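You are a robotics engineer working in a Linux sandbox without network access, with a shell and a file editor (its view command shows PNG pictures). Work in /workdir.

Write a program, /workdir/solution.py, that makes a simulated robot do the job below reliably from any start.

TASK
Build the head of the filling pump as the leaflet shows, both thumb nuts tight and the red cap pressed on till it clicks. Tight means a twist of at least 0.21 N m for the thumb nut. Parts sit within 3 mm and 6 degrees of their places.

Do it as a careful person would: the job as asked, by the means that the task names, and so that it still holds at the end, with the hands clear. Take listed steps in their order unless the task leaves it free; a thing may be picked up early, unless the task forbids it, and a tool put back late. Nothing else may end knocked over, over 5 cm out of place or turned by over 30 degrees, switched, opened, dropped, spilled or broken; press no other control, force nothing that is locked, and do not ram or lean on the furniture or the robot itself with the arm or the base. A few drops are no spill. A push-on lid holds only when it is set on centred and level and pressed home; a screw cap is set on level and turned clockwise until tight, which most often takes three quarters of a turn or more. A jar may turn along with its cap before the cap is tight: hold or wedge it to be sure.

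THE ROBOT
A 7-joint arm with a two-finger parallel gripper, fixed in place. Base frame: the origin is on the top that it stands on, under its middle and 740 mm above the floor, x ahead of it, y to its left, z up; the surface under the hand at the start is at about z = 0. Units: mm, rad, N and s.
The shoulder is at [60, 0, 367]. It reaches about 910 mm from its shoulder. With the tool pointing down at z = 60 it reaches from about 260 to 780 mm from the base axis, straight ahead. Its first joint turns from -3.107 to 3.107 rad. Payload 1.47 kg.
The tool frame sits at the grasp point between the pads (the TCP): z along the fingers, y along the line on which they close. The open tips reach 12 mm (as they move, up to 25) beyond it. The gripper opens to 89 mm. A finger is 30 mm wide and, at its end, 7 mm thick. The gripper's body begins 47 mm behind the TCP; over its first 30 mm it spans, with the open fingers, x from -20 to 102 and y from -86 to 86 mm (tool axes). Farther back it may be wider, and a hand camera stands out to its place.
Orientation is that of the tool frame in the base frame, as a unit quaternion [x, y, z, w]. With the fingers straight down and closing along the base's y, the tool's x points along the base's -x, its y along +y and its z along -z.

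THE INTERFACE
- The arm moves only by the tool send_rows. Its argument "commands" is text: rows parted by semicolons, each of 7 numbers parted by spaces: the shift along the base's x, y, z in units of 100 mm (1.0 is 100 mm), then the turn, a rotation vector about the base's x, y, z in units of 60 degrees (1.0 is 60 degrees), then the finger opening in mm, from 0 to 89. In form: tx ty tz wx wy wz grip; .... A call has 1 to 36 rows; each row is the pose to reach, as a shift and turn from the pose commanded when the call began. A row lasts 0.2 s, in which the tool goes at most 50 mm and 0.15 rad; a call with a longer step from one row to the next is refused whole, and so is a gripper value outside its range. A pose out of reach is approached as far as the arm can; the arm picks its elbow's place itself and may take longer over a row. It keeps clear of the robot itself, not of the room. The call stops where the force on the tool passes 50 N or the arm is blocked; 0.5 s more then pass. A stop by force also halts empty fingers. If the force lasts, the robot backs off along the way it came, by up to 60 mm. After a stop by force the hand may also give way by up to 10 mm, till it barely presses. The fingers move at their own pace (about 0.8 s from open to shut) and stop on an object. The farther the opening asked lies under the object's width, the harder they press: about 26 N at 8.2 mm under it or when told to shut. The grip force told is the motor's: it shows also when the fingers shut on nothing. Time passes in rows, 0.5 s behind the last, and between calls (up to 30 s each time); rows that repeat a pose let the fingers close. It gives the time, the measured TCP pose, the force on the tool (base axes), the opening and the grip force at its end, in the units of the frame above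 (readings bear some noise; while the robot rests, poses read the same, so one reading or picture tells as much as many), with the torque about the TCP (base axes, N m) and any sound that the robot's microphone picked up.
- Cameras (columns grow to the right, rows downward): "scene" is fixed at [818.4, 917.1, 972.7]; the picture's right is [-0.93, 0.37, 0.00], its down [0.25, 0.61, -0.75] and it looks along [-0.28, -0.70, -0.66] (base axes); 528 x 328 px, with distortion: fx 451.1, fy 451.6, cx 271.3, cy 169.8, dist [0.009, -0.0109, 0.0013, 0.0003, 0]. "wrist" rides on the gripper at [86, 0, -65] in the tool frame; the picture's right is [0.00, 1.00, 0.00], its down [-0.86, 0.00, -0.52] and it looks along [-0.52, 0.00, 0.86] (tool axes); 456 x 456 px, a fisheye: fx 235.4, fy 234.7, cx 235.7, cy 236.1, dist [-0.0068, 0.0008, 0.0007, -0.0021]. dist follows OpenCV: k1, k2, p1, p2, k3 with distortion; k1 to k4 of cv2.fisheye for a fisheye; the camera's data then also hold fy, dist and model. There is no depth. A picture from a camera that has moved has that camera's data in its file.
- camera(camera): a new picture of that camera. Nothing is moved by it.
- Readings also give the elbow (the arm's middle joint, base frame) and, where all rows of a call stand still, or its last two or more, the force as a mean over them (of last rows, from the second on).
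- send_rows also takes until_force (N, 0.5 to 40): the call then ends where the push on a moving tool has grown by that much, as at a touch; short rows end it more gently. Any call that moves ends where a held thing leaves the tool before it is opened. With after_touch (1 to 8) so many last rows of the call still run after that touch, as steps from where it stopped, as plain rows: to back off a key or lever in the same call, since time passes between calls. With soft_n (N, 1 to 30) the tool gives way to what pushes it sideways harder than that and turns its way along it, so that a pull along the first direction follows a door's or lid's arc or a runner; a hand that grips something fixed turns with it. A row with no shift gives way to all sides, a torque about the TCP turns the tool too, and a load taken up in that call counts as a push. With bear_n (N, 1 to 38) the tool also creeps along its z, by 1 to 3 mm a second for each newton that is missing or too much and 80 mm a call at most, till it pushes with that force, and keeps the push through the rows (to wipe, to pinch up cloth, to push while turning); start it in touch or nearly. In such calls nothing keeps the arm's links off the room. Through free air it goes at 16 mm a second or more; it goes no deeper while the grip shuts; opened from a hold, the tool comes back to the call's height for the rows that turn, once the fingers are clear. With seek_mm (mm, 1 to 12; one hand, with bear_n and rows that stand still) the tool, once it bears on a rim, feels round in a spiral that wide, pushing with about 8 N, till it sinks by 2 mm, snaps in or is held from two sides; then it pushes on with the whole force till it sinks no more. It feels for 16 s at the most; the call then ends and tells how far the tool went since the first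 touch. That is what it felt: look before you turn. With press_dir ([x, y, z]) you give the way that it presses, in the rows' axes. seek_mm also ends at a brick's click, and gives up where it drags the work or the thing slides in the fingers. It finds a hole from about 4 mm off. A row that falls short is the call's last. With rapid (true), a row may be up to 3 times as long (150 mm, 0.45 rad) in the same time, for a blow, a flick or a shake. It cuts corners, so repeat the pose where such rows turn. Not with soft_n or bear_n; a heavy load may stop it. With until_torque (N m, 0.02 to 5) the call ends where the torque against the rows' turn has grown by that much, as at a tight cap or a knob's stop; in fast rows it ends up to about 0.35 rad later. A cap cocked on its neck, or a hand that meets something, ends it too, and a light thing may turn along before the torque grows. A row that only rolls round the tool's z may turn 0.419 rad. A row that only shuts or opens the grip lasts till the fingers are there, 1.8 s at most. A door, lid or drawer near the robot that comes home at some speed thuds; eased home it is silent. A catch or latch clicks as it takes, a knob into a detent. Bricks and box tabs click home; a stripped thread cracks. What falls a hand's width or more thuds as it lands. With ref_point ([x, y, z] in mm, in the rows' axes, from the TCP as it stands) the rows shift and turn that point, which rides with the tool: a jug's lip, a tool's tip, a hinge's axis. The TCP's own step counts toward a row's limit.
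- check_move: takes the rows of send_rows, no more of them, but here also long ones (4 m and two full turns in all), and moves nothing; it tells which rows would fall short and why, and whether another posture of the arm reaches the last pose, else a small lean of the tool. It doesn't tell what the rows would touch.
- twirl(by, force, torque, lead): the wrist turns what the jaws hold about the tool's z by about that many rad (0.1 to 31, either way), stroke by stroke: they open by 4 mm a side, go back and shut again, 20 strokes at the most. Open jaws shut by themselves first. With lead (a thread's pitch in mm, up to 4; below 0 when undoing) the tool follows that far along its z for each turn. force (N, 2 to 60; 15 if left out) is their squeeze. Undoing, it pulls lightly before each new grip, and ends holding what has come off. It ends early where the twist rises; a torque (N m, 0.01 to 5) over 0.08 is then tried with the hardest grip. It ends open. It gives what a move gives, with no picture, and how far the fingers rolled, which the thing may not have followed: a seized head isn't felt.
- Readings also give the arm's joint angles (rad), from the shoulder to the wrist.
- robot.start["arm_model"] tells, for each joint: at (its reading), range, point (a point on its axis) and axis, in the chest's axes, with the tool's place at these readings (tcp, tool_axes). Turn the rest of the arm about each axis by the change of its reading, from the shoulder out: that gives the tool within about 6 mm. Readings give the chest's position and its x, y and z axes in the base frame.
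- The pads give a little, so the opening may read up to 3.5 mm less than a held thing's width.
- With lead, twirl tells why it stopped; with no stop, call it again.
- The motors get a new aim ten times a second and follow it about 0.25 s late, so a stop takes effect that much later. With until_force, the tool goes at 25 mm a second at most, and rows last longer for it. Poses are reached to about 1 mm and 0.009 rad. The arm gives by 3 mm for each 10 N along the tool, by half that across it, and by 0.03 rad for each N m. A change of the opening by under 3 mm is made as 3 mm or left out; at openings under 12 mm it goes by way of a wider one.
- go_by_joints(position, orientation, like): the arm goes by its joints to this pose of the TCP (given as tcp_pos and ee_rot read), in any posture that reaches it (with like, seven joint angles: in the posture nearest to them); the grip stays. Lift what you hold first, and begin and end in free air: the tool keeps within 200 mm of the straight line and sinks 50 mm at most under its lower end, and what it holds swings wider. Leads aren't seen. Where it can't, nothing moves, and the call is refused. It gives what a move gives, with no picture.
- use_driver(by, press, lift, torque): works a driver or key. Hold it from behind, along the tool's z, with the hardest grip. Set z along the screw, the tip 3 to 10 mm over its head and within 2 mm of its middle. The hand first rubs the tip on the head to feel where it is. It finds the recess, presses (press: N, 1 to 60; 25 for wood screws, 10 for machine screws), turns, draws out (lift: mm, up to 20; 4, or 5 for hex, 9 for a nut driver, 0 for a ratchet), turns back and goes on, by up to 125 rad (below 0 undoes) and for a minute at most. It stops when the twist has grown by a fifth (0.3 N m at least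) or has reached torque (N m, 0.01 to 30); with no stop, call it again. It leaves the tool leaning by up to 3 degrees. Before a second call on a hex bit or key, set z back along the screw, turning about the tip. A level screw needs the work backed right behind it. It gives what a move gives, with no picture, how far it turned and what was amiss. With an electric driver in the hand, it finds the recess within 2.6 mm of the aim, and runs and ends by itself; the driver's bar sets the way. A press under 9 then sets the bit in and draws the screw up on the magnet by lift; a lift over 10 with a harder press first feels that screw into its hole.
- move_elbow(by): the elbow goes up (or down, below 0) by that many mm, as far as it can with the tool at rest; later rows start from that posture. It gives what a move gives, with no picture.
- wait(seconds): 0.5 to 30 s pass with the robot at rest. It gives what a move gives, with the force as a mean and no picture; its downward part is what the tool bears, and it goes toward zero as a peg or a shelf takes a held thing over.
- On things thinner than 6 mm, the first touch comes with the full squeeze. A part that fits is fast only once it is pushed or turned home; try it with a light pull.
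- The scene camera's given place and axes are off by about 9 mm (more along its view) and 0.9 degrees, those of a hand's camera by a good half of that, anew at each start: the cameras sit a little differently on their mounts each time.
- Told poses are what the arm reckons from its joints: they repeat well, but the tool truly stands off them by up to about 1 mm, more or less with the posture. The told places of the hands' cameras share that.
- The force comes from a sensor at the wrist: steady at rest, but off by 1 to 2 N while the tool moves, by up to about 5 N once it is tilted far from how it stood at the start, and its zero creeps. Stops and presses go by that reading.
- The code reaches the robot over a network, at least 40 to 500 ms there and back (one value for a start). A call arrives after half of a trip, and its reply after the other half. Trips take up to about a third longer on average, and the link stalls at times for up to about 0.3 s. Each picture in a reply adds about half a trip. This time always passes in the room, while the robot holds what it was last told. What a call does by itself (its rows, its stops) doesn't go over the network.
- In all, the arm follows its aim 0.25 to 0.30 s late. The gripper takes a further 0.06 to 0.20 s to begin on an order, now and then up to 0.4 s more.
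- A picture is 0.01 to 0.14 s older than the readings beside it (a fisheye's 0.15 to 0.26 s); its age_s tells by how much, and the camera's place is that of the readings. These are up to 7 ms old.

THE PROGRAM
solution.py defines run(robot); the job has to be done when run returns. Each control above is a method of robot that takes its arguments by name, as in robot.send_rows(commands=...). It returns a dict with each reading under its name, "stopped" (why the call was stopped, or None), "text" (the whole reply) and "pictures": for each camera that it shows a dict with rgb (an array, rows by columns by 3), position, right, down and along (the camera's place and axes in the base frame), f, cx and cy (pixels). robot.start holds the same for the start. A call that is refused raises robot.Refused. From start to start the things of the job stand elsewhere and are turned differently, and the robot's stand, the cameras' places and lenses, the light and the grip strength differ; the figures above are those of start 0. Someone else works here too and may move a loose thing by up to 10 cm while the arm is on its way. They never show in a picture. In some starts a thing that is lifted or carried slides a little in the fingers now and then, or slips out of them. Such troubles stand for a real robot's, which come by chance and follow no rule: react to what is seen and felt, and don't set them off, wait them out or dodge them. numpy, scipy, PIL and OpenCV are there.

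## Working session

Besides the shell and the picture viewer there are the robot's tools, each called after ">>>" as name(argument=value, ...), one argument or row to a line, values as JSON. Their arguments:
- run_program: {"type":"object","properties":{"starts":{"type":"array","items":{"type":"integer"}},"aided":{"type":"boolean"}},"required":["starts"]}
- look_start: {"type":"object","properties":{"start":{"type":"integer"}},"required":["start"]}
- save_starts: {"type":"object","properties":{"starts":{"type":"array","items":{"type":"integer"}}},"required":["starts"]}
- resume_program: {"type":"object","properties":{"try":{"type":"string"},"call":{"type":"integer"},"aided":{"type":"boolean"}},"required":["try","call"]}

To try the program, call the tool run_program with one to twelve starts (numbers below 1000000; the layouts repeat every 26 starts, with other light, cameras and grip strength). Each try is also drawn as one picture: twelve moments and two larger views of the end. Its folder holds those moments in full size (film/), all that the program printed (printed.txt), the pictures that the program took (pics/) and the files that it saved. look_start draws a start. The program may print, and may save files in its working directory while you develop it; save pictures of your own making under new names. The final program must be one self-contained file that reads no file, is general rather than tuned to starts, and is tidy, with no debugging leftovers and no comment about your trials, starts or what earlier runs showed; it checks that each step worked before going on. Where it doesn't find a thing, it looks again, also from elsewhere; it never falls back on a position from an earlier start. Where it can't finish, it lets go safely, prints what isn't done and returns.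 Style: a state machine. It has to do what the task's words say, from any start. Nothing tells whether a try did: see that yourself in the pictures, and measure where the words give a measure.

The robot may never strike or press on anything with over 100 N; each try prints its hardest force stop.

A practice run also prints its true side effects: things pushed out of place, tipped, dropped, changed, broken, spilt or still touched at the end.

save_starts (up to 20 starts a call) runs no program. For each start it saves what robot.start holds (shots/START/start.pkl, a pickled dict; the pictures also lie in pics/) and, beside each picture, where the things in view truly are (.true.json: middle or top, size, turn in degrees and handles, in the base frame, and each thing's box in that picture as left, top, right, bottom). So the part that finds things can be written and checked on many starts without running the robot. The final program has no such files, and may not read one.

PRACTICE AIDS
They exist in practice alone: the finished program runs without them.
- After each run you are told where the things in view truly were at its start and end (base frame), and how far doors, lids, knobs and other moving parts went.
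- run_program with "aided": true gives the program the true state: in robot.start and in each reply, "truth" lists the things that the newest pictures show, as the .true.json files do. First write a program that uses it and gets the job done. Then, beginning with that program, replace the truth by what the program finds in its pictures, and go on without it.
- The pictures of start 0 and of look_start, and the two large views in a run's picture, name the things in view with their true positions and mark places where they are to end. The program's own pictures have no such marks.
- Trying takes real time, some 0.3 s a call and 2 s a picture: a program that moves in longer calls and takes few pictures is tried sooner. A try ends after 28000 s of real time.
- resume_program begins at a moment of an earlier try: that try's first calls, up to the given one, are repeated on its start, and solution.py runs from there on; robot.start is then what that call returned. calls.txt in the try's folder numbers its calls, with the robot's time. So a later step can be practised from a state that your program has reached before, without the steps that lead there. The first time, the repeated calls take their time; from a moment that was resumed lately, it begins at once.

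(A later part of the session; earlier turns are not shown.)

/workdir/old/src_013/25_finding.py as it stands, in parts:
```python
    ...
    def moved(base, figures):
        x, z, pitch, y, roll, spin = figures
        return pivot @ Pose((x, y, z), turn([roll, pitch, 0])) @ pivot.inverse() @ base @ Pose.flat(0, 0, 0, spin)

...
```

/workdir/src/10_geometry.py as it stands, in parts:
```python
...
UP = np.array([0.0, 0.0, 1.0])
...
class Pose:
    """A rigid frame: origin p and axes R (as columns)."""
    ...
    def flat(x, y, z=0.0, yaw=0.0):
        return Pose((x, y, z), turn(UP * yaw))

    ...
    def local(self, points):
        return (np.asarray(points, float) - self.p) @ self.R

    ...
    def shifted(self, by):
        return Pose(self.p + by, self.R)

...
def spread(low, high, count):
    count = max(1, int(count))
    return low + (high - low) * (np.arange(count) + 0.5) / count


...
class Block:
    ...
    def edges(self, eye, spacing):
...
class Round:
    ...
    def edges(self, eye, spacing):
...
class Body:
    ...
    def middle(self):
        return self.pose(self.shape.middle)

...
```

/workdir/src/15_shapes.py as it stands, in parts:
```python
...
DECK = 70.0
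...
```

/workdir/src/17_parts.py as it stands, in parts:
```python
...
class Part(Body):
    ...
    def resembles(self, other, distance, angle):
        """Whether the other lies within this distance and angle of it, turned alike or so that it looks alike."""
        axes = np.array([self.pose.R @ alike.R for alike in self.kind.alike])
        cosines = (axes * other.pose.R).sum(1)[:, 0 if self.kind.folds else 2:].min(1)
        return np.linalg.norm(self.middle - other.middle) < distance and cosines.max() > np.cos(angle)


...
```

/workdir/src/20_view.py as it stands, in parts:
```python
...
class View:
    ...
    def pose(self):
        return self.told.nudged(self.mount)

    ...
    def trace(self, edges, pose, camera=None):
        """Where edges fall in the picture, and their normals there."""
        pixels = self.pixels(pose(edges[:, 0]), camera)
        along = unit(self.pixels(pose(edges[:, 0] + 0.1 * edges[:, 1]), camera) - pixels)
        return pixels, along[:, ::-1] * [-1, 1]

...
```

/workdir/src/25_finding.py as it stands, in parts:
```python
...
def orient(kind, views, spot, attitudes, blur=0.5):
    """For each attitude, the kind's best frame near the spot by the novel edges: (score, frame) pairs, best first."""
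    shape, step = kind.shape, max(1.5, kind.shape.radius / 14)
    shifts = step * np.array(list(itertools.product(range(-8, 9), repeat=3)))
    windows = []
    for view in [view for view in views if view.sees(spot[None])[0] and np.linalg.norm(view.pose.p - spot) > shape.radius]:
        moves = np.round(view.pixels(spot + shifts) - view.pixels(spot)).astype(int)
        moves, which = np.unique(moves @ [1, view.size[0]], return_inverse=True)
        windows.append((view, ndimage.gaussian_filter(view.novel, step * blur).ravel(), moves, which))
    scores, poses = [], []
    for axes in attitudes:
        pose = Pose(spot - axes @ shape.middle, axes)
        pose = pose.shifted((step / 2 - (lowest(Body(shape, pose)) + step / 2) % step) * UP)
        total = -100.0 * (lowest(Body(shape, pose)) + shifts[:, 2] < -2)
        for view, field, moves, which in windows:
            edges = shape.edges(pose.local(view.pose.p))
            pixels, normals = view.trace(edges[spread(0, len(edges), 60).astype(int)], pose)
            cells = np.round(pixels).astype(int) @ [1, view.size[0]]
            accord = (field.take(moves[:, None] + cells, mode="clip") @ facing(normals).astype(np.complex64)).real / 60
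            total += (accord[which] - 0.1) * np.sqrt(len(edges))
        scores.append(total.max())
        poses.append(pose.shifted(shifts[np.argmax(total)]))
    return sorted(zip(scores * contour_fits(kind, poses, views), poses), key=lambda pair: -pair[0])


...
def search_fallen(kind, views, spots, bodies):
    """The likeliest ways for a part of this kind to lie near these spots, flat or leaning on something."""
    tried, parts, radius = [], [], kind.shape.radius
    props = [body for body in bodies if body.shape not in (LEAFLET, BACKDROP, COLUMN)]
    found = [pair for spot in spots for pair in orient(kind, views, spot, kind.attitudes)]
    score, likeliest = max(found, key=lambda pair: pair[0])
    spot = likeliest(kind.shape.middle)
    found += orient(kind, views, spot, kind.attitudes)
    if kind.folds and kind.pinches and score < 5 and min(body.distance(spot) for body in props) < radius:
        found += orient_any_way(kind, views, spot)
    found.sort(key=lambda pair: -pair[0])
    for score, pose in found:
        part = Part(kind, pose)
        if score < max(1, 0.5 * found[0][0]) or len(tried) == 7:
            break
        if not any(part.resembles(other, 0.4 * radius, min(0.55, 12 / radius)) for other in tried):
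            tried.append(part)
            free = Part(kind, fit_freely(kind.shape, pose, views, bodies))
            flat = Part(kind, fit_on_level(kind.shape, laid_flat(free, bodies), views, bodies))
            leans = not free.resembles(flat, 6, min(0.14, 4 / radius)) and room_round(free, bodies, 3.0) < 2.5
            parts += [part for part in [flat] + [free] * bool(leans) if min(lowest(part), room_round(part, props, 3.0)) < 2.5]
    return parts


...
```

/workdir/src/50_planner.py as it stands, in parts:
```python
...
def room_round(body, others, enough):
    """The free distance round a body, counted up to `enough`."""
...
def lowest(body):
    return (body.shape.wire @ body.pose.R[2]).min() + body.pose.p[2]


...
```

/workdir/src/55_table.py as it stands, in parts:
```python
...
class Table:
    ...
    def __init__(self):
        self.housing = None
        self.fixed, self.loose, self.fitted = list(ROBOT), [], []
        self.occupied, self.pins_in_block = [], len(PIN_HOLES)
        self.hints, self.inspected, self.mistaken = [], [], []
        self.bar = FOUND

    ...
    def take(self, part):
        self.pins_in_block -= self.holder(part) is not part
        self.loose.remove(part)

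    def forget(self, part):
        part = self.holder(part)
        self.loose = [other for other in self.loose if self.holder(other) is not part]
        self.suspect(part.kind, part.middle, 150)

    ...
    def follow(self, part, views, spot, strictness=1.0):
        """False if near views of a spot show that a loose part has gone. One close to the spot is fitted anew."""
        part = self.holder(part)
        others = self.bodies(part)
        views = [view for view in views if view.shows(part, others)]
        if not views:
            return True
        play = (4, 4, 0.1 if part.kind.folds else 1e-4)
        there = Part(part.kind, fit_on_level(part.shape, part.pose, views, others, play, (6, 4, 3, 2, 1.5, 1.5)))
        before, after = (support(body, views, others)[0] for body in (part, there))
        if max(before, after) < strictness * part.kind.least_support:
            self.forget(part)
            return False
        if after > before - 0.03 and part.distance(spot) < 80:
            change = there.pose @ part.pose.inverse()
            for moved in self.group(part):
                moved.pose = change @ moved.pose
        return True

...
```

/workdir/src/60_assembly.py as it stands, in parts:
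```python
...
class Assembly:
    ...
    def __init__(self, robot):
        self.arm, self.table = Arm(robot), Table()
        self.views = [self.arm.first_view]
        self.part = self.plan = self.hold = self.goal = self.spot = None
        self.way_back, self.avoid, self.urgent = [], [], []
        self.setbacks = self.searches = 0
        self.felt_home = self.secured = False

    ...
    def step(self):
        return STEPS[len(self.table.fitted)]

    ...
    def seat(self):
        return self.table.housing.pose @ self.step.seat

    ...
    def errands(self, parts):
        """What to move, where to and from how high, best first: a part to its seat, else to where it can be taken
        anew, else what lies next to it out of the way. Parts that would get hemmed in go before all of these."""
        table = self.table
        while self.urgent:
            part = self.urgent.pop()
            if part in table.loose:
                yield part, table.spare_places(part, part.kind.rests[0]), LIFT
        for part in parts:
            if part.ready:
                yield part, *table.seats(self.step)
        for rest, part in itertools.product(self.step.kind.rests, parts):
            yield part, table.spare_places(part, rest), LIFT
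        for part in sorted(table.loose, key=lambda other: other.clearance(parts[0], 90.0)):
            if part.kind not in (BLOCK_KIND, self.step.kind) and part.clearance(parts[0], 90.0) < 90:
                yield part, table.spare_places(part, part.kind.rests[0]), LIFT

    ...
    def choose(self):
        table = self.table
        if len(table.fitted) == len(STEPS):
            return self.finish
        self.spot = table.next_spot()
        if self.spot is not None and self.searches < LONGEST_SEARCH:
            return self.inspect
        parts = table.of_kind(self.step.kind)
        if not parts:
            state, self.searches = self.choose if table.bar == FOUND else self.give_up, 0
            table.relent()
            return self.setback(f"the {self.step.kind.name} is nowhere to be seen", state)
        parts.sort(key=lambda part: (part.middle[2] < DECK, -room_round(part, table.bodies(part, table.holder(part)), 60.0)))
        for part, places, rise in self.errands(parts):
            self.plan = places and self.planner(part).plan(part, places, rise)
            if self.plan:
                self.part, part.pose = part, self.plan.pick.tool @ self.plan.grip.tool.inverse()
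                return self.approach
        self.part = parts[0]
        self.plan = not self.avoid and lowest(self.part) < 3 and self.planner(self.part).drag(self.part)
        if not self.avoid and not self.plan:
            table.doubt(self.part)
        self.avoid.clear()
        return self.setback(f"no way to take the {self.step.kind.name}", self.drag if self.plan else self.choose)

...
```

```bash
cd /workdir; awk '$1>=24 && $1<=61' runs/031_start181/trace.txt | cut -c1-200; echo ...; awk '$1>=328' runs/031_start181/trace.txt | grep -E "DROP|Setback|CRASH|REFUSED|add |== drag|limit|send_rows|cost|spot \[4[89]" | cut -c1-200 | head -60
```

```text
 24   68   pic 9
 25   73 == grasp 0 tcp [672 59 50]
 26   73   pic 10
 26   73    follow roller pin True [672 60 26] [-0.4 0.6 0.0] s 0.48
 30   79 == carry 0 tcp [673 60 144]
 32   84    go_by_joints  [502.0 20.5 228.8] F [0.1 0.1 0.1] T [0.000 0.030 0.000] gap 0.0 22.5 the held thing left the tool; the commanded pose is now the  thud  
 32   84 == lose 0 tcp [502 20 229]
 34   88 Setback: the roller pin slipped out
 34   88 == choose 0 tcp [502 21 279]
 34   88 == inspect 0 tcp [502 21 279]
 37   94   pic 11
 39   98   pic 12
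 41  103   pic 13
 44  107   pic 14
 44  107    spot [502 20 87] sight r pin 0.34 [491 31 81] l90 off (1, 0) | r pin 0.28 [490 29 81] l90 off (2, 0) | r pin 0.23 [489 28 88] l62 off (9, 28)
 44  107    truth ('r pin', (491.0, 31.0, 80.0), 90)
 44  107    add roller pin [491 31 81] zaxis [-1.0 0.2 0.0] b 0.23
 44  107 == choose 0 tcp [501 20 192]
 44  107 == approach 0 tcp [501 20 192]
 44  107    roller pin [491.1 31.1 80.9] cost 8.66 tilt 31 tips [0.0 -0.9 30.8] w 10 ways 1 1 q [0.32 0.40 -0.06 1.91 -0.36 1.26 0.71]
 47  119   pic 15
 47  119    follow roller pin True [491 31 81] [-0.6 0.2 0.0] s 0.59
 48  124    send_rows until=6 [506.8 41.6 109.1] F [-0.6 0.0 0.5] T [0.030 -0.020 0.000] gap 15.7 0.1 stopped in row 19:   
 49  126 Setback: the hand did not get to the roller pin
 49  126 == choose 0 tcp [506 41 198]
 49  126 == inspect 0 tcp [506 41 198]
 52  131   pic 16
 54  136   pic 17
 56  141   pic 18
 60  148   pic 19
 60  148    spot [491 31 81] sight r pin 0.39 [491 31 81] l90 off (1, 0) | r pin 0.12 [480 15 97] l0 off (26, 90) | r pin 0.02 [504 38 93] l59 off (19, 31)
 60  148    truth ('r pin', (491.0, 31.0, 80.0), 90)
 60  148    cpu 8
 60  148 == choose 0 tcp [525 41 179]
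 60  148 == inspect 0 tcp [525 41 179]
...
328  716 Setback: the roller pin is nowhere to be seen
338  735    spot [491 31 81] sight r pin 0.36 [490 31 81] l90 off (1, 0) | r pin 0.35 [489 30 81] l90 off (2, 0) | r pin 0.26 [491 31 81] l90 off (1, 0)
338  735    add roller pin [490 31 81] zaxis [-1.0 0.3 0.0] b 0.24
338  735    roller [429.7 72.6 11.0] cost 1.07 tilt 0 tips [-0.0 6.0 4.5] w 26 ways 1 1 q [0.17 0.12 0.04 2.60 -0.01 0.42 -2.14]
354  783 Setback: the roller had to be set aside
363  799    add roller [637 167 11] zaxis [0.0 0.0 1.0] b 0.72
363  799 Setback: no way to take the roller pin
373  827    spot [490 31 81] sight r pin 0.28 [491 31 81] l90 off (1, 0) | r pin 0.19 [490 32 89] l62 off (9, 28) | r pin -0.03 [417 201 22] l0 off (194, 90)
462 1018 Setback: the roller pin is nowhere to be seen
```

```bash
cd /workdir; cat dev/t100.py; cat src/17_parts.py; cat src/15_shapes.py
```

```text
from lib import *
run,pics=sys.argv[1],[int(x) for x in sys.argv[2].split(',')]
pt=np.array([float(x) for x in sys.argv[3].split(',')]); w=int(sys.argv[4])
L=[c for c in pickle.load(open(f'runs/{run}/log.pkl','rb')) if c.get('model')=='fisheye']
ims=[];ims2=[]
for p in pics:
    v=mkview(L[p-1] if False else L[p])
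    n=v.note
    B=[b for b in bodies_of(n) if isinstance(b,Part) and np.linalg.norm(b.middle-pt)<30]
    ims.append(crop(v,pt,(),w,300)); ims2.append(crop(v,pt,B,w,300))
    print(p,n['state'],[ (round(support(b,[v],[])[0],2),support(b,[v],[])[1]) for b in B],[(t['name'],t['centre'],t['tilt'],t['yaw']) for t in v.truth or [] if np.linalg.norm(np.array(t['centre'])-pt)<40])
cv2.imwrite('v/a.png',np.vstack([np.hstack(ims),np.hstack(ims2)]))
# ---------------------------------------------------------------- the parts

QUARTER = np.pi / 2
PAD_HALF = 15.0
PICK_ROOM = 12.0
RELEASE_ROOM = 8.0

# Fingers closing along a frame's x on the stretch zs of its z, where the part is that wide; margins: how near
# to the pads' edge that stretch may come, where their middle cannot get to it.
Pinch = collections.namedtuple("Pinch", "frame width zs cost margins", defaults=[0.0, (1.0, 3.5, 5.5, 9.0)])
# The tool's frame in the part's.
Grip = collections.namedtuple("Grip", "tool width cost")


class Kind:
    """A sort of part: how it looks, how it may lie and how it may be held.

    folds: how often it repeats in a full turn, 0 if it is round. tint: the logarithms of its brightness,
    red to green and blue to green against the table's, then how far brightness and hue may stray.
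    tumbles: the turns that bring it from upright to its other ways of lying. least_support: how well
    pictures must bear out its edges for it to be there.
    """

    def __init__(self, name, shape, folds, tint, pinches=(), tumbles=(), reversible=False, painted=None,
                 least_support=0.28):
        self.name, self.shape, self.folds, self.tint, self.pinches = name, shape, folds, tint, pinches
        self.reversible, self.painted, self.least_support = reversible, painted or shape, least_support
        self.height = shape.wire[:, 2].max()
        self.spins = [Pose.flat(0, 0, 0, yaw) for yaw in np.linspace(0, 2 * np.pi, folds or 24, endpoint=False)]
        reverse = Pose(self.height * UP, turn([0, np.pi, 0]))
        self.alike = self.spins + [reverse @ spin for spin in self.spins if reversible]
        self.rests = [self.resting(turn(tumble)) for tumble in [(0, 0, 0), *tumbles]]

    def resting(self, axes):
        points = self.shape.wire @ axes.T
        return Pose(-np.append((points.min(0) + points.max(0))[:2] / 2, points[:, 2].min()), axes)

    def likeness(self, colour):
        red, green, blue = np.moveaxis(np.log(colour + 0.02), -1, 0)
        bright, warm, cold, stray, hue_stray = self.tint
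        return np.exp(-0.5 * ((((red + green + blue) / 3 - bright) / stray) ** 2
                              + ((red - green - warm) ** 2 + (blue - green - cold) ** 2) / hue_stray ** 2))

    def attitudes(self):
        """The axes that it may have after a fall: a round part at any slant, another in one of its rests."""
        steepest = 90 if self.reversible else 180
        slants = [turn([angle, 0, 0]) for angle in np.radians(np.arange(0, steepest + 1, 15))]
        attitudes = []
        for axes in [rest.R for rest in self.rests] if self.folds else slants:
            sweep = 1 / self.folds if self.folds and abs(axes[2, 2]) > 0.9 else 1 if self.folds else np.hypot(*axes[2, :2])
            period = 2 * np.pi * (sweep if self.folds else 1)
            attitudes += [turn(yaw * UP) @ axes for yaw in spread(0, period, sweep * min(1.5 * self.shape.radius, 72))]
        return attitudes

    def grips(self):
        """All ways to put the pads on it, the surest first."""
        grips, steepest = [], 180 if any(rest.R[2, 2] < -0.9 for rest in self.rests) else 90
        for pinch, side, pitch in itertools.product(self.pinches, (0, np.pi) if self.folds else (0,),
                                                    np.radians(np.arange(-steepest, steepest + 1, 10))):
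            if pitch and pinch.frame.lean:
                continue
            frame, axes = pinch.frame @ Pose.flat(0, 0, 0, side - QUARTER), turn([0, np.pi - pitch, 0])
            line = spread(*pinch.zs, 2 * np.ptp(pinch.zs))[:, None] * UP
            end, inward = (pinch.zs[0], 1) if abs(pitch) < QUARTER + 0.01 else (pinch.zs[1], -1)
            asides = PAD_HALF * abs(np.cos(pitch)) - np.array(pinch.margins)
            for aside, inset in itertools.product([0, *asides, *-asides], (-2.0, 2.0, 4.5, 9.0)):
                tips = Pose((aside, 0, end + inward * (inset + PAD_HALF * abs(np.sin(pitch)))), axes)
                x, _, z = tips.local(line).T
                pressed = (np.abs(x) < PAD_HALF - 1) & (z < -0.5) & (z > -28)
                tool = frame @ tips @ Pose(-fingertip(pinch.width) * UP)
                hand = Body(hand_at(round(pinch.width + PICK_ROOM)), tool)
                if pressed.sum() >= 9 and hand.clearance(Body(self.shape), 2.0) > 1:
                    cost = pinch.cost + 20 / min(pressed.sum(), 32) + 0.03 * abs(x[pressed].mean())
                    grips.append(Grip(tool, pinch.width, cost))
        return sorted(grips, key=lambda grip: grip.cost)


class Part(Body):
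    def __init__(self, kind, pose):
        super().__init__(kind.shape, pose)
        self.kind = kind

    @property
    def ready(self):
        """Whether it can go straight to its seat; else it must first be stood up and looked at anew."""
        lean = min(self.pose.lean, np.pi - self.pose.lean) if self.kind.reversible else self.pose.lean
        return lean < 0.05 or self.kind.reversible and not self.kind.folds

    def resembles(self, other, distance, angle):
        """Whether the other lies within this distance and angle of it, turned alike or so that it looks alike."""
        axes = np.array([self.pose.R @ alike.R for alike in self.kind.alike])
        cosines = (axes * other.pose.R).sum(1)[:, 0 if self.kind.folds else 2:].min(1)
        return np.linalg.norm(self.middle - other.middle) < distance and cosines.max() > np.cos(angle)


def by_ends(length, radius):
    """Pinches on the ends of a round part, for when it lies against something."""
    lying = Pose(length / 2 * UP, turn(ON_SIDE))
    return [Pinch(lying @ Pose.flat(0, 0, 0, side * QUARTER), length, (-radius, radius), 2.0) for side in SIDES]


ON_SIDE, ON_BACK, ON_END, OVER = (QUARTER, 0, 0), (-QUARTER, 0, 0), (0, QUARTER, 0), (np.pi, 0, 0)
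TIPPING, ROCKING = (-1.15, 0, 0), (-1.565, 0.154, 0.154)
BLOCK_KIND = Kind("pin block", PIN_BLOCK, 2, (-0.8, -0.04, 0.06, 0.3, 0.1))
PIN_KIND = Kind("roller pin", PIN, 0, (0.0, -0.02, 0.03, 1.0, 0.08),
                [Pinch(Pose(), 10, (18, 43)), Pinch(Pose(), 10, (31, 43), 0.5, ()), *by_ends(44, 4)],
                [ON_SIDE], reversible=True, least_support=0.17)
ROLLER_KIND = Kind("roller", ROLLER, 0, (0.2, 0.02, -0.05, 0.3, 0.06),
                   [Pinch(Pose(), 26, (0, 22)), *by_ends(22, 12)], [ON_SIDE], reversible=True)
STAR_KIND = Kind("rotor star", STAR, 3, (-0.65, -0.44, 0.47, 0.6, 0.2),
                 [Pinch(Pose(), 24, (8, 18)), Pinch(Pose((0, -SOCKET_RADIUS, 0)), 19.2, (0, 8), 2.0)], [TIPPING, OVER])
TRACK_KIND = Kind("curved track", TRACK, 1, (-0.85, 0.0, 0.02, 0.35, 0.1),
                  [*[Pinch(Pose.flat(*polar(49, QUARTER + a), QUARTER + a), 16, (28, 58), 2 * abs(a), ())
                     for a in (0, -0.4, 0.4, -0.8, 0.8)],
                   *[Pinch(Pose.flat(x, 0, 0, np.sign(x)), 24, (20, 58), 5.5, (4.0,)) for x in STUDS],
                   *[Pinch(Pose((0, 50, 29), turn(tumble)) @ Pose.flat(0, 0, 0, QUARTER), 58, (-7, 7), 4.0, ())
                     for tumble in (ON_SIDE, ON_BACK)]],
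                  [ON_SIDE, ON_BACK, ROCKING], reversible=True)
GUIDE_KIND = Kind("tube guide", GUIDE, 2, (-0.45, -0.55, -0.36, 0.6, 0.2),
                  [Pinch(Pose.flat(0, 0, 0, QUARTER), 18, (14, 42), 0, ()), Pinch(Pose(), 70, (14, 42), 0.3, (9.0,)),
                   Pinch(Pose.flat(28, 0, 0, QUARTER), 18, (14, 42), 3.0, (5.5,))],
                  [ON_SIDE, OVER, ON_END])
COVER_KIND = Kind("cover", COVER, 2, (-0.28, 0.44, -0.49, 0.6, 0.2),
                  [Pinch(Pose((0, 41, 0)), 12, (6, 20), 0, ()), Pinch(Pose.flat(0, 41, 0, QUARTER), 28, (6, 20), 0.5, ())],
                  painted=LUGS)
NUT_KIND = Kind("thumb nut", NUT, 0, (0.0, -0.01, 0.03, 1.0, 0.07),
                [Pinch(Pose(), NUT_WIDTH, (6, 16)), *by_ends(16, 8)], [ON_SIDE, OVER])
CAP_KIND = Kind("red cap", CAP, 0, (-0.45, 0.72, -0.04, 0.6, 0.22),
                [Pinch(Pose(), 22, (0, 16.5)), *by_ends(20, 8)], [ON_SIDE, OVER])

KINDS = [BLOCK_KIND, ROLLER_KIND, STAR_KIND, TRACK_KIND, GUIDE_KIND, COVER_KIND, NUT_KIND, CAP_KIND, PIN_KIND]

# The leaflet's steps: a part's seat in the housing's frame, how far above it the part first meets its
# guides, and how far above it the part comes to rest before it is screwed or pressed home.
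Step = collections.namedtuple("Step", "kind seat rim rest", defaults=[0.0])
STEPS = [
    *[Step(PIN_KIND, Pose(polar(SOCKET_RADIUS, a, 75)), 11) for a in SOCKETS],
    *[Step(ROLLER_KIND, Pose(polar(SOCKET_RADIUS, a, 86)), 33) for a in SOCKETS],
    Step(STAR_KIND, Pose((0, 0, 108)), 41),
    Step(TRACK_KIND, Pose((0, 0, DECK)), 80.5),
    Step(GUIDE_KIND, Pose((0, FRAME_Y, DECK)), 8.5),
    Step(COVER_KIND, Pose((0, 0, 128)), 22.5),
    *[Step(NUT_KIND, Pose((x, 0, 134)), 16.5, 7.2) for x in STUDS],
    Step(CAP_KIND, Pose((0, 0, 136)), 13, 10),
]
# ---------------------------------------------------------------- what things look like

SOCKETS = np.radians([-90, 30, 150])
SOCKET_RADIUS = 26.0
STUDS = (-66.0, 66.0)
FRAME_Y = -64.0
DECK = 70.0
DISC = 76.0
COVER_TOP = 6.0
NUT_WIDTH = 28.5
SIDES = (-1, 1)

CASE = Block((-98.7, 98.7), (-83.6, 83.6), (0, DECK), edges="top")
CASE_CORNERS = np.array([(x, y, 0) for x in (-100, 100) for y in (-85, 85)])
HOUSING = Shape(
    CASE,
    Block((-121, 121), (-13, 13), (0, 7), edges=""),
    Round(0, 0, 37, (DECK, DISC), edges="top"),
    *[Round(*polar(SOCKET_RADIUS, a)[:2], 8.5, (DISC, 86), bore=5.3, edges="top side") for a in SOCKETS],
    Round(0, 0, 5, (DISC, 149), edges="side"),
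    *[Round(x, 0, 3.6, (DECK, 150.5), edges="top side") for x in STUDS],
    *[Block((-38.3, 38.3), (FRAME_Y + 9.5 * s, FRAME_Y + 12.5 * s), (DECK, 78.5), edges="top") for s in SIDES],
    *[Block((35.3 * s, 38.3 * s), (FRAME_Y - 12.5, FRAME_Y + 12.5), (DECK, 78.5), edges="top") for s in SIDES],
    spacing=4.0)
LEAFLET = Shape(Block((-210, 210), (0, 303), (-3, 0), Pose((0, -95.5, 3.5), turn([1.05, 0, 0])), edges="top"),
                Block((-210, 210), (-95.5, 96.5), (0, 3), edges="top"), spacing=10.0)
BACKDROP = Shape(Block((-900, 900), (390, 400), (0, 900)))
STAND = Shape(Block((-135, 140), (-130, 215), (75, 100)), Round(0, 40, 120, (0, 75)), Round(-95, 175, 65, (100, 900)))
COLUMN = Shape(Round(60, 0, 88, (100, 430)))
ROBOT = [Body(STAND), Body(COLUMN)]

PIN_HOLES = (-40.0, 0.0, 40.0)
PIN_FOOT = 4.0
PIN_BLOCK = Shape(Block((-60, 60), (-18, 18), (0, 16)), spacing=4.0)
PIN = Shape(Round(0, 0, 5, (1, 43), edges="top side foot streaks"), Round(0, 0, 4, (0, 44), edges="top foot"), spacing=2.0)
ROLLER = Shape(Round(0, 0, 13, (0, 22), bore=5.2))
STAR = Shape(Round(0, 0, 12, (0, 18), bore=5.2),
             *[Round(*polar(SOCKET_RADIUS, a)[:2], 9.6, (0, 8), bore=5.2) for a in SOCKETS],
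             *[Block((9, 19), (-6, 6), (0, 8), Pose.flat(0, 0, 0, a), edges="top foot") for a in SOCKETS])
TRACK = Shape(Round(0, 0, 57, (0, 58), bore=43, span=np.pi / 2),
              *[Round(x, 0, 12, (0, 58), bore=4.6) for x in STUDS], spacing=4.0)
GUIDE = Shape(Block((-35, 35), (-9, 9), (0, 22)), Block((-18.2, 18.2), (-9, 9), (22, 42), edges="top side"),
              *[Block((26 * s, 35 * s), (-9, 9), (22, 42), edges="top side") for s in SIDES])
LUGS = Shape(*[Block((-6, 6), (27 * s, 55 * s), (6, 20)) for s in SIDES])
COVER = Shape(Block((-84, 84), (-60, 60), (0, COVER_TOP), edges="top", holes=[(0, 6.0), *[(x, 4.6) for x in STUDS]]),
              *LUGS.solids, spacing=4.0)
NUT = Shape(Round(0, 0, 14.5, (6, 16), bore=3.6), Round(0, 0, 8, (0, 6), bore=3.6, edges="side foot"))
CAP = Shape(Round(0, 0, 11, (0, 16.5), bore=5.0), Round(0, 0, 8.5, (16.5, 20), edges="top"))


def fingertip(gap):
    """How far the fingertips reach beyond the TCP at an opening."""
    return np.sqrt(55 ** 2 - ((gap - 18) / 2) ** 2) - 30.0


def fingertip_corners(gap):
    return [(x, y * s, fingertip(gap)) for x in (-15.5, 15.5) for y in (gap / 2, gap / 2 + 7) for s in SIDES]


PALM = [Block((-23, 23), (-55, 55), (-78, -46)), Block((-42, 42), (-56, 56), (-165, -76)),
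        Block((-62, -34), (-22, 22), (-129, -84)), Block((-49, 49), (-49, 49), (-250, -165))]
CAMERA = [Block((70, 118), (-21, 21), (-111, -62)), Block((37, 104), (-16, 16), (-144, -91))]


@functools.cache
def hand_at(gap, camera=True):
    """The hand in the tool's frame, opened by a whole number of millimetres."""
    pad, tip = gap / 2, fingertip(gap)
    steps = ((15.5, 7, tip - 10, tip), (16, 14, tip - 42, tip - 10), (15, 28, tip - 54, tip - 42),
             (15, 41, tip - 66, tip - 54), (15, min(52, 88 - pad), -95, tip - 66))
    fingers = [Block((-x, x), (pad * s, (pad + thick) * s), zs) for x, thick, *zs in steps for s in SIDES]
    return Shape(*fingers, *PALM, *CAMERA * camera)
```

```bash
cd /workdir; cat src/20_view.py; OMP_NUM_THREADS=1 timeout 200 python dev/t100.py 031_start180 18,22,26,27 365,235,38 60
```

```text
# ---------------------------------------------------------------- pictures

def gradient_of(image):
    return np.stack([cv2.Sobel(image, cv2.CV_32F, *order, scale=0.125) for order in ((1, 0), (0, 1))], -1)


def edge_field(gradient, usable):
    """Edges as complex numbers: the angle is twice the gradient's, the length nears 1 on a clear edge."""
    tensor = ((gradient[..., 0] + 1j * gradient[..., 1]) ** 2).mean(-1)
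    grain = np.median(np.abs(tensor[usable])) if usable.any() else 0.0
    return (tensor / (np.abs(tensor) + 4 + 8 * grain)).astype(np.complex64)


def facing(normals):
    """The factors that turn the edge field into its accord with these normals."""
    return (normals[..., 0] - 1j * normals[..., 1]) ** 2


class View:
    """One picture of the hand's camera. Its frame is the told one, corrected by the camera's true mounting."""

    def __init__(self, picture, tool, gap, mount):
        self.rgb = picture["rgb"].astype(np.float32)
        self.focal = np.array([picture["f"], picture.get("fy", picture["f"])])
        self.middle = np.array([picture["cx"], picture["cy"]])
        self.size = np.array(self.rgb.shape[1::-1])
        self.dist = picture["dist"]
        axes = np.stack([picture["right"], picture["down"], picture["along"]], 1)
        self.told = Pose(picture["position"], Rotation.from_matrix(axes).as_matrix())
        self.tool, self.mount = tool, mount
        self.hand = Body(hand_at(round(gap), camera=False), tool)
        self.smooth = cv2.GaussianBlur(np.sqrt(self.rgb + 4) * 22, (0, 0), 0.6)
        self.open_part = np.zeros(self.rgb.shape[:2], bool)
        self.open_part[self.size[1] // 7:self.size[1] * 4 // 7, self.size[0] // 7:self.size[0] * 6 // 7] = True
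        self.edges = self.novel = edge_field(gradient_of(self.smooth), self.open_part)
        self.ground = np.median(self.rgb[self.open_part], axis=0)

    @property
    def pose(self):
        return self.told.nudged(self.mount)

    def red_pixels(self):
        red, green, blue = cv2.split(np.log(cv2.resize(self.rgb, None, fx=2, fy=2) / self.ground + 0.02))
        return np.argwhere(cv2.medianBlur(red + blue - 2 * green, 5) > 0.33)[:, ::-1] / 2 - 0.25

    def pixels(self, points, pose=None):
        x, y, z = np.moveaxis((pose or self.pose).local(points), -1, 0)
        r = np.maximum(np.hypot(x, y), 1e-9)
        angle = np.minimum(np.arctan2(r, z), 1.5)
        scale = angle * np.polyval([*self.dist[3::-1], 1], angle * angle) / r
        return np.stack([x * scale, y * scale], -1) * self.focal + self.middle

    def sees(self, points, bodies=()):
        pixels, eye = self.pixels(points), self.pose.p
        seen = ((pixels > 3) & (pixels < self.size - 4)).all(-1)
        seen &= np.linalg.norm(pixels - self.middle, axis=-1) < 0.52 * self.size[0]
        for body in [self.hand, *bodies]:
            seen &= ~body.hides(points, eye)
        return seen

    @staticmethod
    def sample(image, pixels):
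        layers = np.atleast_3d(image).view(np.float32)
        flat = pixels.astype(np.float32).reshape(-1, 2)
        padded = np.pad(flat, ((0, 512 - len(flat) % 512), (0, 0))).reshape(-1, 512, 2)
        values = cv2.remap(layers, padded, None, cv2.INTER_LINEAR).reshape(-1, layers.shape[2])[:len(flat)]
        return values.view(image.dtype).reshape(*pixels.shape[:-1], *image.shape[2:])

    def find_edges(self, pixels, normals, reach):
        """Along each normal: the offset of the likeliest edge, and its strength."""
        offsets = np.arange(-reach - 1, reach + 1.01, 0.5)
        profile = self.sample(self.smooth, pixels[:, None] + normals[:, None] * offsets[:, None])
        slope = np.sqrt(((profile[:, 2:] - profile[:, :-2]) ** 2).mean(-1))
        inner = slope[:, 1:-1]
        peak = (inner >= slope[:, :-2]) & (inner > slope[:, 2:])
        weight = np.exp(-0.5 * (offsets[2:-2] / (0.6 * reach)) ** 2)
        best = np.argmax(peak * np.sqrt(inner) * weight, 1)
        rows = np.arange(len(best))
        a, b, c = (slope[rows, best + i] for i in range(3))
        shift = 0.25 * (a - c) / np.minimum(a - 2 * b + c, -1e-6)
        return offsets[best + 2] + np.clip(shift, -0.25, 0.25), b * peak[rows, best]

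    def outline(self, body, others=()):
        """The body's edges, in its own frame, that this picture should show."""
        edges = body.shape.edges(body.pose.local(self.pose.p))
        return edges[self.sees(body.pose(edges[:, 0]), others)]

    def shows(self, body, others):
        """Whether enough of the body is in sight, and near and steeply enough, to tell where on its level it is."""
        ray, whole = self.pose.p - body.middle, len(body.shape.edges(body.pose.local(self.pose.p)))
        return ray @ ray < 380 * ray[2] and len(self.outline(body, others)) > 0.4 * whole

    def discount(self, bodies):
        """Keeps as novel only those edges that are no soft shadows and that none of these bodies accounts for."""
        fresh = np.ones_like(self.rgb[..., :1])
        around = [offset for offset in itertools.product(range(-3, 4), repeat=2) if np.hypot(*offset) < 3.7]
        for body in bodies:
            edges = np.concatenate([body.shape.all_edges, body.shape.edges(body.pose.local(self.pose.p))])
            pixels, normals = self.trace(edges[self.sees(body.pose(edges[:, 0]), bodies)], body.pose)
            x, y = np.round(pixels[:, None] + around).astype(int).T
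            alike = (self.edges[y, x] * facing(normals)).real > 0.2 * np.abs(self.edges[y, x])
            fresh[y[alike], x[alike]] = 0
        gradient, fresh = gradient_of(self.smooth), fresh[..., None]
        soft = fresh / (1 + (gradient ** 2).sum((2, 3), keepdims=True) / 200) ** 2
        shading, share = (ndimage.gaussian_filter(image, (3, 3, 0, 0)) for image in (gradient * soft, soft))
        self.novel = edge_field(fresh * (gradient - shading / (share + 0.01)), self.open_part)

    def trace(self, edges, pose, camera=None):
        """Where edges fall in the picture, and their normals there."""
        pixels = self.pixels(pose(edges[:, 0]), camera)
        along = unit(self.pixels(pose(edges[:, 0] + 0.1 * edges[:, 1]), camera) - pixels)
        return pixels, along[:, ::-1] * [-1, 1]

    def accord(self, pixels, normals, field=None):
        """From -1 to 1: how clearly the picture has edges with these normals at these pixels."""
        return (self.sample(self.edges if field is None else field, pixels) * facing(normals)).real

    def agreement(self, body, others=()):
        return self.accord(*self.trace(self.outline(body, others), body.pose))

    def closure(self, body, others):
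        """How far the picture has the body's outline on all sides alike, and how much of it lies in sight."""
        whole = len(body.shape.edges(body.pose.local(self.pose.p)))
        edges = self.outline(body, others)
        pixels, normals = self.trace(edges, body.pose)
        outward = np.sign(((self.pixels(body.pose(edges[:, 0] + edges[:, 2])) - pixels) * normals).sum(1))
        accord = self.accord(pixels, normals, self.novel)
        return (accord.sum() - np.linalg.norm((accord * outward) @ normals)) / whole, len(edges) / whole


def settle(shape, views, frames, play, others, reaches):
    """Fits figures, each free by about its `play`, so that the shape's edges fall on those in the views.

    frames(figures, view) gives the shape's frame and the camera's.
    """
    figures, ones = np.zeros(len(play)), np.eye(len(play))
    outlines = [view.outline(Body(shape, frames(figures, view)[0]), others) for view in views]
    for reach in reaches:
        slopes, offsets, trust = [], [], []
        for view, edges in zip(views, outlines):
            pixels, normals = view.trace(edges, *frames(figures * play, view))
            offset, strength = view.find_edges(pixels, normals, reach)
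            moved = [frames((figures + 0.01 * one) * play, view) for one in ones]
            slopes.append(np.stack([100 * ((view.pixels(pose(edges[:, 0]), camera) - pixels) * normals).sum(1)
                                    for pose, camera in moved], 1))
            offsets.append(offset)
            trust.append(np.clip(strength / 15, 0, 1) ** 2)
        slopes, offsets, trust = map(np.concatenate, (slopes, offsets, trust))
        step = np.zeros(len(play))
        for scale in (reach, reach / 2, reach / 4, reach / 5):
            weights = trust / (1 + ((offsets - slopes @ step) / scale) ** 2)
            step = np.linalg.solve((slopes.T * weights) @ slopes + ones, (slopes.T * weights) @ offsets - figures)
        figures += step
    return figures * play


class Chart:
    """Views laid flat onto level planes over a square of the table, and merged."""

    COARSE = 4

    def __init__(self, views, centre, reach, cell, bodies):
        self.views, self.cell, self.bodies = views, cell, bodies
        self.count = int(2 * reach / cell / self.COARSE + 1)
        self.corner = np.asarray(centre[:2]) - (self.count * self.COARSE - 1) * cell / 2
        self.layers = {}

    def points(self, z=0.0, every=1):
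        steps = (np.arange(self.count * self.COARSE // every) * every + (every - 1) / 2) * self.cell
        x, y = np.meshgrid(self.corner[0] + steps, self.corner[1] + steps)
        return np.dstack([x, y, np.full_like(x, z)])

    def layer(self, z):
        """At this height: the edge field, the colour against the table's, and where any view sees."""
        if z not in self.layers:
            self.layers = {**dict(list(self.layers.items())[-15:]), z: self.lay(z)}
        return self.layers[z]

    def lay(self, z):
        points, size = self.points(z, self.COARSE), (self.count * self.COARSE,) * 2
        edges, colour, total = 0, 0, 1e-6
        for view in self.views:
            ray = view.pose.p - points
            sharpness = view.sees(points, self.bodies) * 300 ** 3 * np.abs(ray[..., 2]) / (ray * ray).sum(-1) ** 2
            weight = cv2.resize(sharpness.astype(np.float32), size)
            pixels = cv2.resize(view.pixels(points).astype(np.float32), size)
            flat = cv2.GaussianBlur(cv2.remap(view.smooth, pixels, None, cv2.INTER_LINEAR), (0, 0), 0.6)
            edges = edges + weight * edge_field(gradient_of(flat), weight > 0)
            colour = colour + weight[..., None] * cv2.remap(view.rgb, pixels, None, cv2.INTER_LINEAR) / view.ground
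            total = total + weight
        return ndimage.gaussian_filter(edges / total, 0.6), colour / total[..., None], total > 1e-3

    def matches(self, shape, rest, period, wanted, count):
        """The best places for the shape, resting so, among the cells that are wanted: (score, frame) pairs."""
        edges = shape.edges(rest.local(1e4 * UP))
        edges = edges[shape.distance(edges[:, 0] - edges[:, 2] + 6 * rest.R[2]) > 0]
        points, tangents = rest(edges[:, 0]), edges[:, 1] @ rest.R.T
        chosen = np.flatnonzero(np.abs(tangents[:, 2]) < 0.9)
        chosen = chosen[spread(0, len(chosen), min(len(chosen), 80)).astype(int)]
        heights, layers = np.unique(4 * np.round(points[chosen, 2] / 4), return_inverse=True)
        places = (points[chosen, 0] + 1j * points[chosen, 1]) / self.cell
        across = -facing(unit(tangents[chosen, :2]))
        border = int(np.abs(places).max() + 2)
        fields = np.pad([self.layer(z)[0] for z in heights], ((0, 0), (border, border), (border, border)))
        rows, columns = np.nonzero(wanted)
        cells = (rows + border) * fields.shape[2] + columns + border
        best, yaws = np.zeros(wanted.shape), np.zeros(wanted.shape)
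        for yaw in spread(0, period, period * np.abs(places).max() / 1.5):
            turned = np.round(places * np.exp(1j * yaw))
            offsets = ((layers * fields.shape[1] + turned.imag) * fields.shape[2] + turned.real).astype(int)
            phases = (across * np.exp(-2j * yaw) / len(across)).astype(np.complex64)
            score = np.concatenate([(fields.ravel()[some[:, None] + offsets] @ phases).real
                                    for some in np.array_split(cells, len(cells) // 4000 + 1)])
            better = score > best[rows, columns]
            best[rows[better], columns[better]], yaws[rows[better], columns[better]] = score[better], yaw
        rows, columns = np.nonzero((best == ndimage.maximum_filter(best, int(16 / self.cell))) & (best > 0.05))
        ranked = sorted(zip(best[rows, columns], rows, columns), reverse=True)[:count]
        return [(score, Pose.flat(*self.corner + self.cell * np.array([column, row]), 0, yaws[row, column]) @ rest)
                for score, row, column in ranked]
18 inspect [] [('roller pin', [365.0, 235.0, 38.0], 0, -111.0)]
22 approach [(np.float64(0.03), 161)] [('roller pin', [365.0, 235.0, 38.0], 0, -110.0)]
26 inspect [] [('roller pin', [365.0, 235.0, 38.0], 0, -110.0)]
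27 approach [(np.float64(0.04), 161)] [('roller pin', [365.0, 235.0, 38.0], 0, -110.0)]
```

View /workdir/v/a.png

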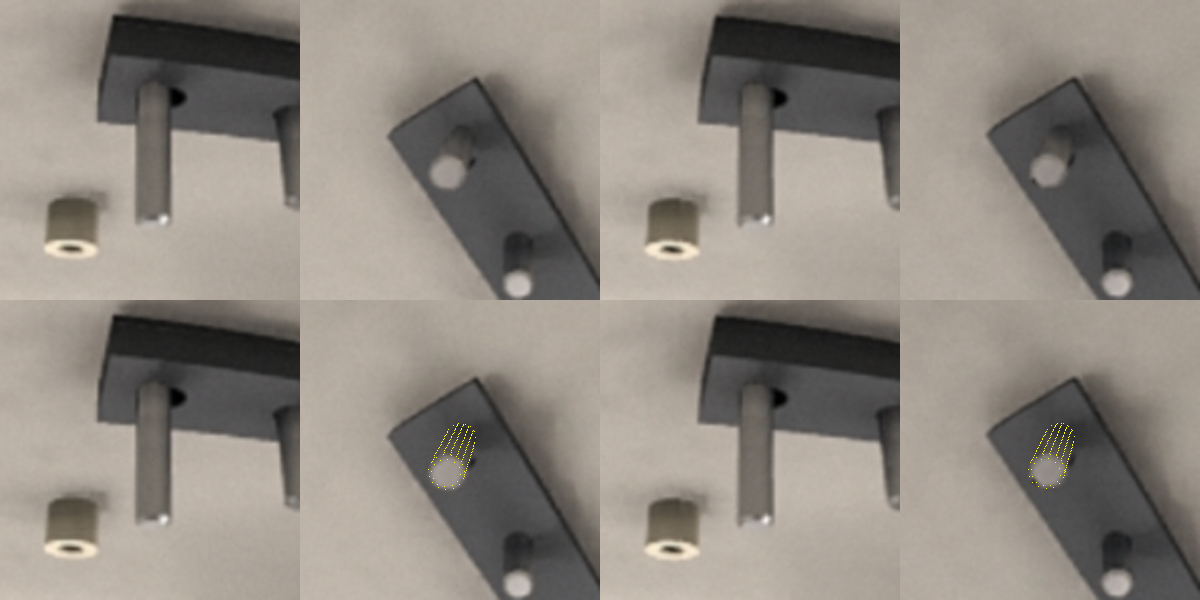

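```bash
cd /workdir; python - <<'E'
import re
def sub(f,a,b,n=1):
    s=open(f).read(); assert s.count(a)>=1,(f,a); 
    if n==1: assert s.count(a)==1,(f,a,s.count(a))
    open(f,'w').write(s.replace(a,b))
sub('src/55_table.py','self.hints, self.inspected, self.mistaken = [], [], []','self.hints, self.inspected, self.mistaken, self.overlooked = [], [], [], []')
sub('src/55_table.py','''        """False if near views of a spot show that a loose part has gone. One close to the spot is fitted anew."""
''','''        """False if near views of a spot show that a loose part has gone. One close to the spot is fitted anew.

        A part that seemed gone before, and was then found in the same place, is only faint and is left as it is.
        """
''')
sub('src/55_table.py','''        if max(before, after) < strictness * part.kind.least_support:
            self.forget(part)
            return False
''','''        if max(before, after) < strictness * part.kind.least_support:
            if any(part.resembles(other, 3, 0.2) for other in self.overlooked):
                return True
            self.overlooked.append(part)
            self.forget(part)
            return False
''')
sub('src/55_table.py','moved.pose = change @ moved.pose','moved.pose = Pose.flat(*change.p, change.yaw) @ moved.pose')
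sub('src/25_finding.py','''            edges = shape.edges(pose.local(view.pose.p))
            pixels, normals = view.trace(edges[spread(0, len(edges), 60).astype(int)], pose)
''','''            edges = shape.edges(pose.local(view.pose.p))
            if not len(edges):
                continue
            pixels, normals = view.trace(edges[spread(0, len(edges), 60).astype(int)], pose)
''')
sub('src/25_finding.py','''            parts += [part for part in [flat] + [free] * bool(leans) if min(lowest(part), room_round(part, props, 3.0)) < 2.5]
''','''            rivals = [flat, free] if leans else [flat]
            parts += [part for part in rivals if min(lowest(part), room_round(part, props, 3.0)) < 2.5]
''')
sub('src/60_assembly.py','felt_home','seated',0)
sub('src/60_assembly.py','''        parts.sort(key=lambda part: (part.middle[2] < DECK''','''        for part in parts:
            if self.step.rest and part.resembles(Part(part.kind, self.seat.shifted(self.step.rest * UP)), 4, 0.15):
                table.take(part)
                self.part, self.seated, self.secured = part, True, False
                return self.verify
        parts.sort(key=lambda part: (part.middle[2] < DECK''')
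E
grep -n "felt_home" dev/*.py | head; cat dev/lib.py | head -80; cat dev/t115.py
```

```text
import sys,pickle,glob,time; sys.path.insert(0,'dev')
exec(compile(''.join(open(f).read()+'\n\n' for f in sorted(glob.glob('src/*.py'))),'solution','exec'))
from mont import mont
np.set_printoptions(precision=2,suppress=True,linewidth=160)
def load(run,mount=None):
    L=pickle.load(open(run+'/log.pkl','rb')); mount=np.zeros(6) if mount is None else mount; out=[]
    for c in L:
        if c.get('model')!='fisheye': continue
        v=View(c,Pose(c['tcp'],Rotation.from_quat(c['quat']).as_matrix()),c['gap'],mount); v.truth=c.get('truth'); v.note=c.get('note'); out.append(v)
    return out
def truth(views):
    T={}
    for v in views:
        for t in v.truth or []: T[(t['name'],tuple(t['centre']))]=t
    return list(T.values())
def overlay(v,bodies,zoom=3,pad=14,others=(),crop=True,r=1):
    uv=np.concatenate([v.pixels(b.pose(v.outline(b,others)[:,0])) for b in bodies])
    if not len(uv): uv=np.concatenate([v.pixels(b.pose(b.shape.wire)) for b in bodies])
    lo=np.clip(uv.min(0)-pad,0,440).astype(int); hi=np.clip(uv.max(0)+pad,lo+8,456).astype(int)
    if not crop: lo=np.array([0,0]); hi=np.array([456,456])
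    im=cv2.resize(v.rgb[lo[1]:hi[1],lo[0]:hi[0],::-1].astype(np.uint8),None,fx=zoom,fy=zoom,interpolation=cv2.INTER_CUBIC)
    for p in (uv-lo+0.5)*zoom-0.5: cv2.circle(im,(int(round(p[0])),int(round(p[1]))),r,(0,255,255),-1)
    return im
TSH={'roller pin':(PIN,0,4),'pump roller':(ROLLER,0,0),'rotor star':(STAR,6.5,0),'curved track':(TRACK,-22.5,0),'tube guide':(GUIDE,0,0),'pump cover':(COVER,0,0),'thumb nut':(NUT,0,0),'shaft cap':(CAP,0,0),'pin block':(PIN_BLOCK,0,0),'leaflet':(LEAFLET,0,0)}
def tbody(t):
    sh,dy,z=TSH[t['name']]
    return Body(sh,Pose.flat(*t['centre'][:2],t['foot_top_z'][0],np.radians(t['yaw']))@Pose((0,dy,0)))
def scene(s):
    R=pickle.load(open('dev/h.pkl','rb'))[s]
    V=load(f'runs/011_start{s}',R[2].copy())
    return V,Body(HOUSING,Pose.flat(*R[0][:2],0,R[1])),Body(LEAFLET,Pose.flat(*R[3][:2],0,R[4]))
KN={k.name:k for k in KINDS}
class _Rb:
    class Refused(Exception): pass
    start=pickle.load(open('shots/0/start.pkl','rb'))
def restore(v,joints=None):
    n=v.note; a=Assembly(_Rb); t=a.table; a.arm.mount[:]=n['mount']; v.mount=a.arm.mount
    t.housing=Body(HOUSING,Pose(*n['housing'])); t.fixed=[*ROBOT,t.housing,Body(BACKDROP,t.housing.pose)]+[Body(LEAFLET,Pose(*p)) for p in n['fixed'][3:][-1:]]
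    t.loose=[Part(KN[k],Pose(*p)) for k,p in n['loose']]; t.fitted=[Part(KN[k],Pose(*p)) for k,p in n['fitted']]
    a.arm.tool=v.tool; a.arm.gap=40; a.arm.joints=best_posture(v.tool,a.arm.limits)[0] if joints is None else np.array(joints)
    if n['kind']: a.part=Part(KN[n['kind']],Pose(*n['part']))
    a.hold=n['hold'] and Pose(*n['hold'])
    return a
TK={'roller pin':PIN_KIND,'pump roller':ROLLER_KIND,'rotor star':STAR_KIND,'curved track':TRACK_KIND,'tube guide':GUIDE_KIND,'pump cover':COVER_KIND,'thumb nut':NUT_KIND,'shaft cap':CAP_KIND,'pin block':BLOCK_KIND}
def layouts():
    import os
    D=pickle.load(open('dev/layouts.pkl','rb')) if os.path.exists('dev/layouts.pkl') else {}
    if len(D)==26: return D
    for f in sorted(glob.glob('runs/*/log.pkl')):
        s=int(f.split('start')[1].split('/')[0]); run=f[:-8]
        if s%26 in D or int(f[5:8])<11: continue
        if f[5:8]=='011': V,H,Lf=scene(s); D[s%26]=((H.pose.p,H.pose.R),[(Lf.pose.p,Lf.pose.R)],truth(V)); continue
        V=load(run); n=[v for v in V if v.note['housing'] and v.note['state'] not in('survey','measure')]
        if n and V[0].truth: D[s%26]=(n[0].note['housing'],n[0].note['fixed'][3:],truth(V[:9]))
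    pickle.dump(D,open('dev/layouts.pkl','wb')); return D

def mkview(c):
    v=View(c,Pose(c['tcp'],Rotation.from_quat(c['quat']).as_matrix()),c['gap'],c['note']['mount']); v.truth=c.get('truth'); v.note=c['note']; return v
def bodies_of(n):
    H=Body(HOUSING,Pose(*n['housing']))
    return [*ROBOT,H]+[Body(LEAFLET,Pose(*p)) for p in n['fixed'][3:][-1:]]+[Part(KN[k],Pose(*p)) for k,p in n['loose']+n['fitted']]
TN={v.name:k for k,v in TK.items()}
def true_middle(v,kind,near,reach=25):
    ts=[t for t in v.truth or [] if t['name']==TN[kind.name]]
    if not ts: return None
    ps=[tbody(t).pose(kind.shape.middle) if t['tilt']<5 else np.array(t['centre']) for t in ts]
    p=min(ps,key=lambda p:np.linalg.norm(p-near))
    return p if np.linalg.norm(p-near)<reach else None
def table_of(s):
    h,lf,T=layouts()[s]; t=Table(); t.housing=H=Body(HOUSING,Pose(*h)); t.fixed=[*ROBOT,H,Body(BACKDROP,H.pose)]+[Body(LEAFLET,Pose(*p)) for p in lf]
    for x in T:
        if x['name']=='leaflet': continue
        p=Part(TK[x['name']],tbody(x).pose)
        if not p.kind.folds: p.pose=Pose(p.pose.p,H.pose.R)
        if not any(o.kind is p.kind and o.pose.apart(p.pose)[0]<5 for o in t.loose): t.loose.append(p); t.occupied.append(p.middle)
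    return t
def near_part(t,x,y): return min(t.loose,key=lambda p:np.linalg.norm(p.middle[:2]-(x,y)))
def topview(bodies,centre,reach=250,scale=1.0):
    n=int(2*reach*scale); im=np.full((n,n,3),255,np.uint8)
    for b in bodies:
exec(open('dev/t51.py').read().split("if __name__")[0])
for n in sys.argv[1:]:
    V,a,spot,T=insp(n); t=a.table; t0=time.time()
    S=t.sight_around(V,spot); new=t.take_stock(S,V,[spot]); best={id(p):max(c for c,q in S if q is p) for _,p in S}
    print(n,'%.0fs'%(time.time()-t0),*['ADD %s %.2f d%.0f/%.0f'%(p.kind.name[-5:],best.get(id(p),0),*off(p,T)) for p in new],'|',*['%s %.2f %s'%(k.name[-5:],c,s.round()) for c,k,s in t.hints[:3]],flush=True)
    if new and new[0].kind is a.step.kind:
        for p,places,rise in a.errands(new[:1]):
            q=places and a.planner(p).plan(p,places,rise)
            if q: print('   plan',p.kind.name,round(q.cost,1),q.grip.width,'tilt %.0f'%np.degrees(np.pi-q.pick.tool.lean)); break
        else: print('   no plan')
```

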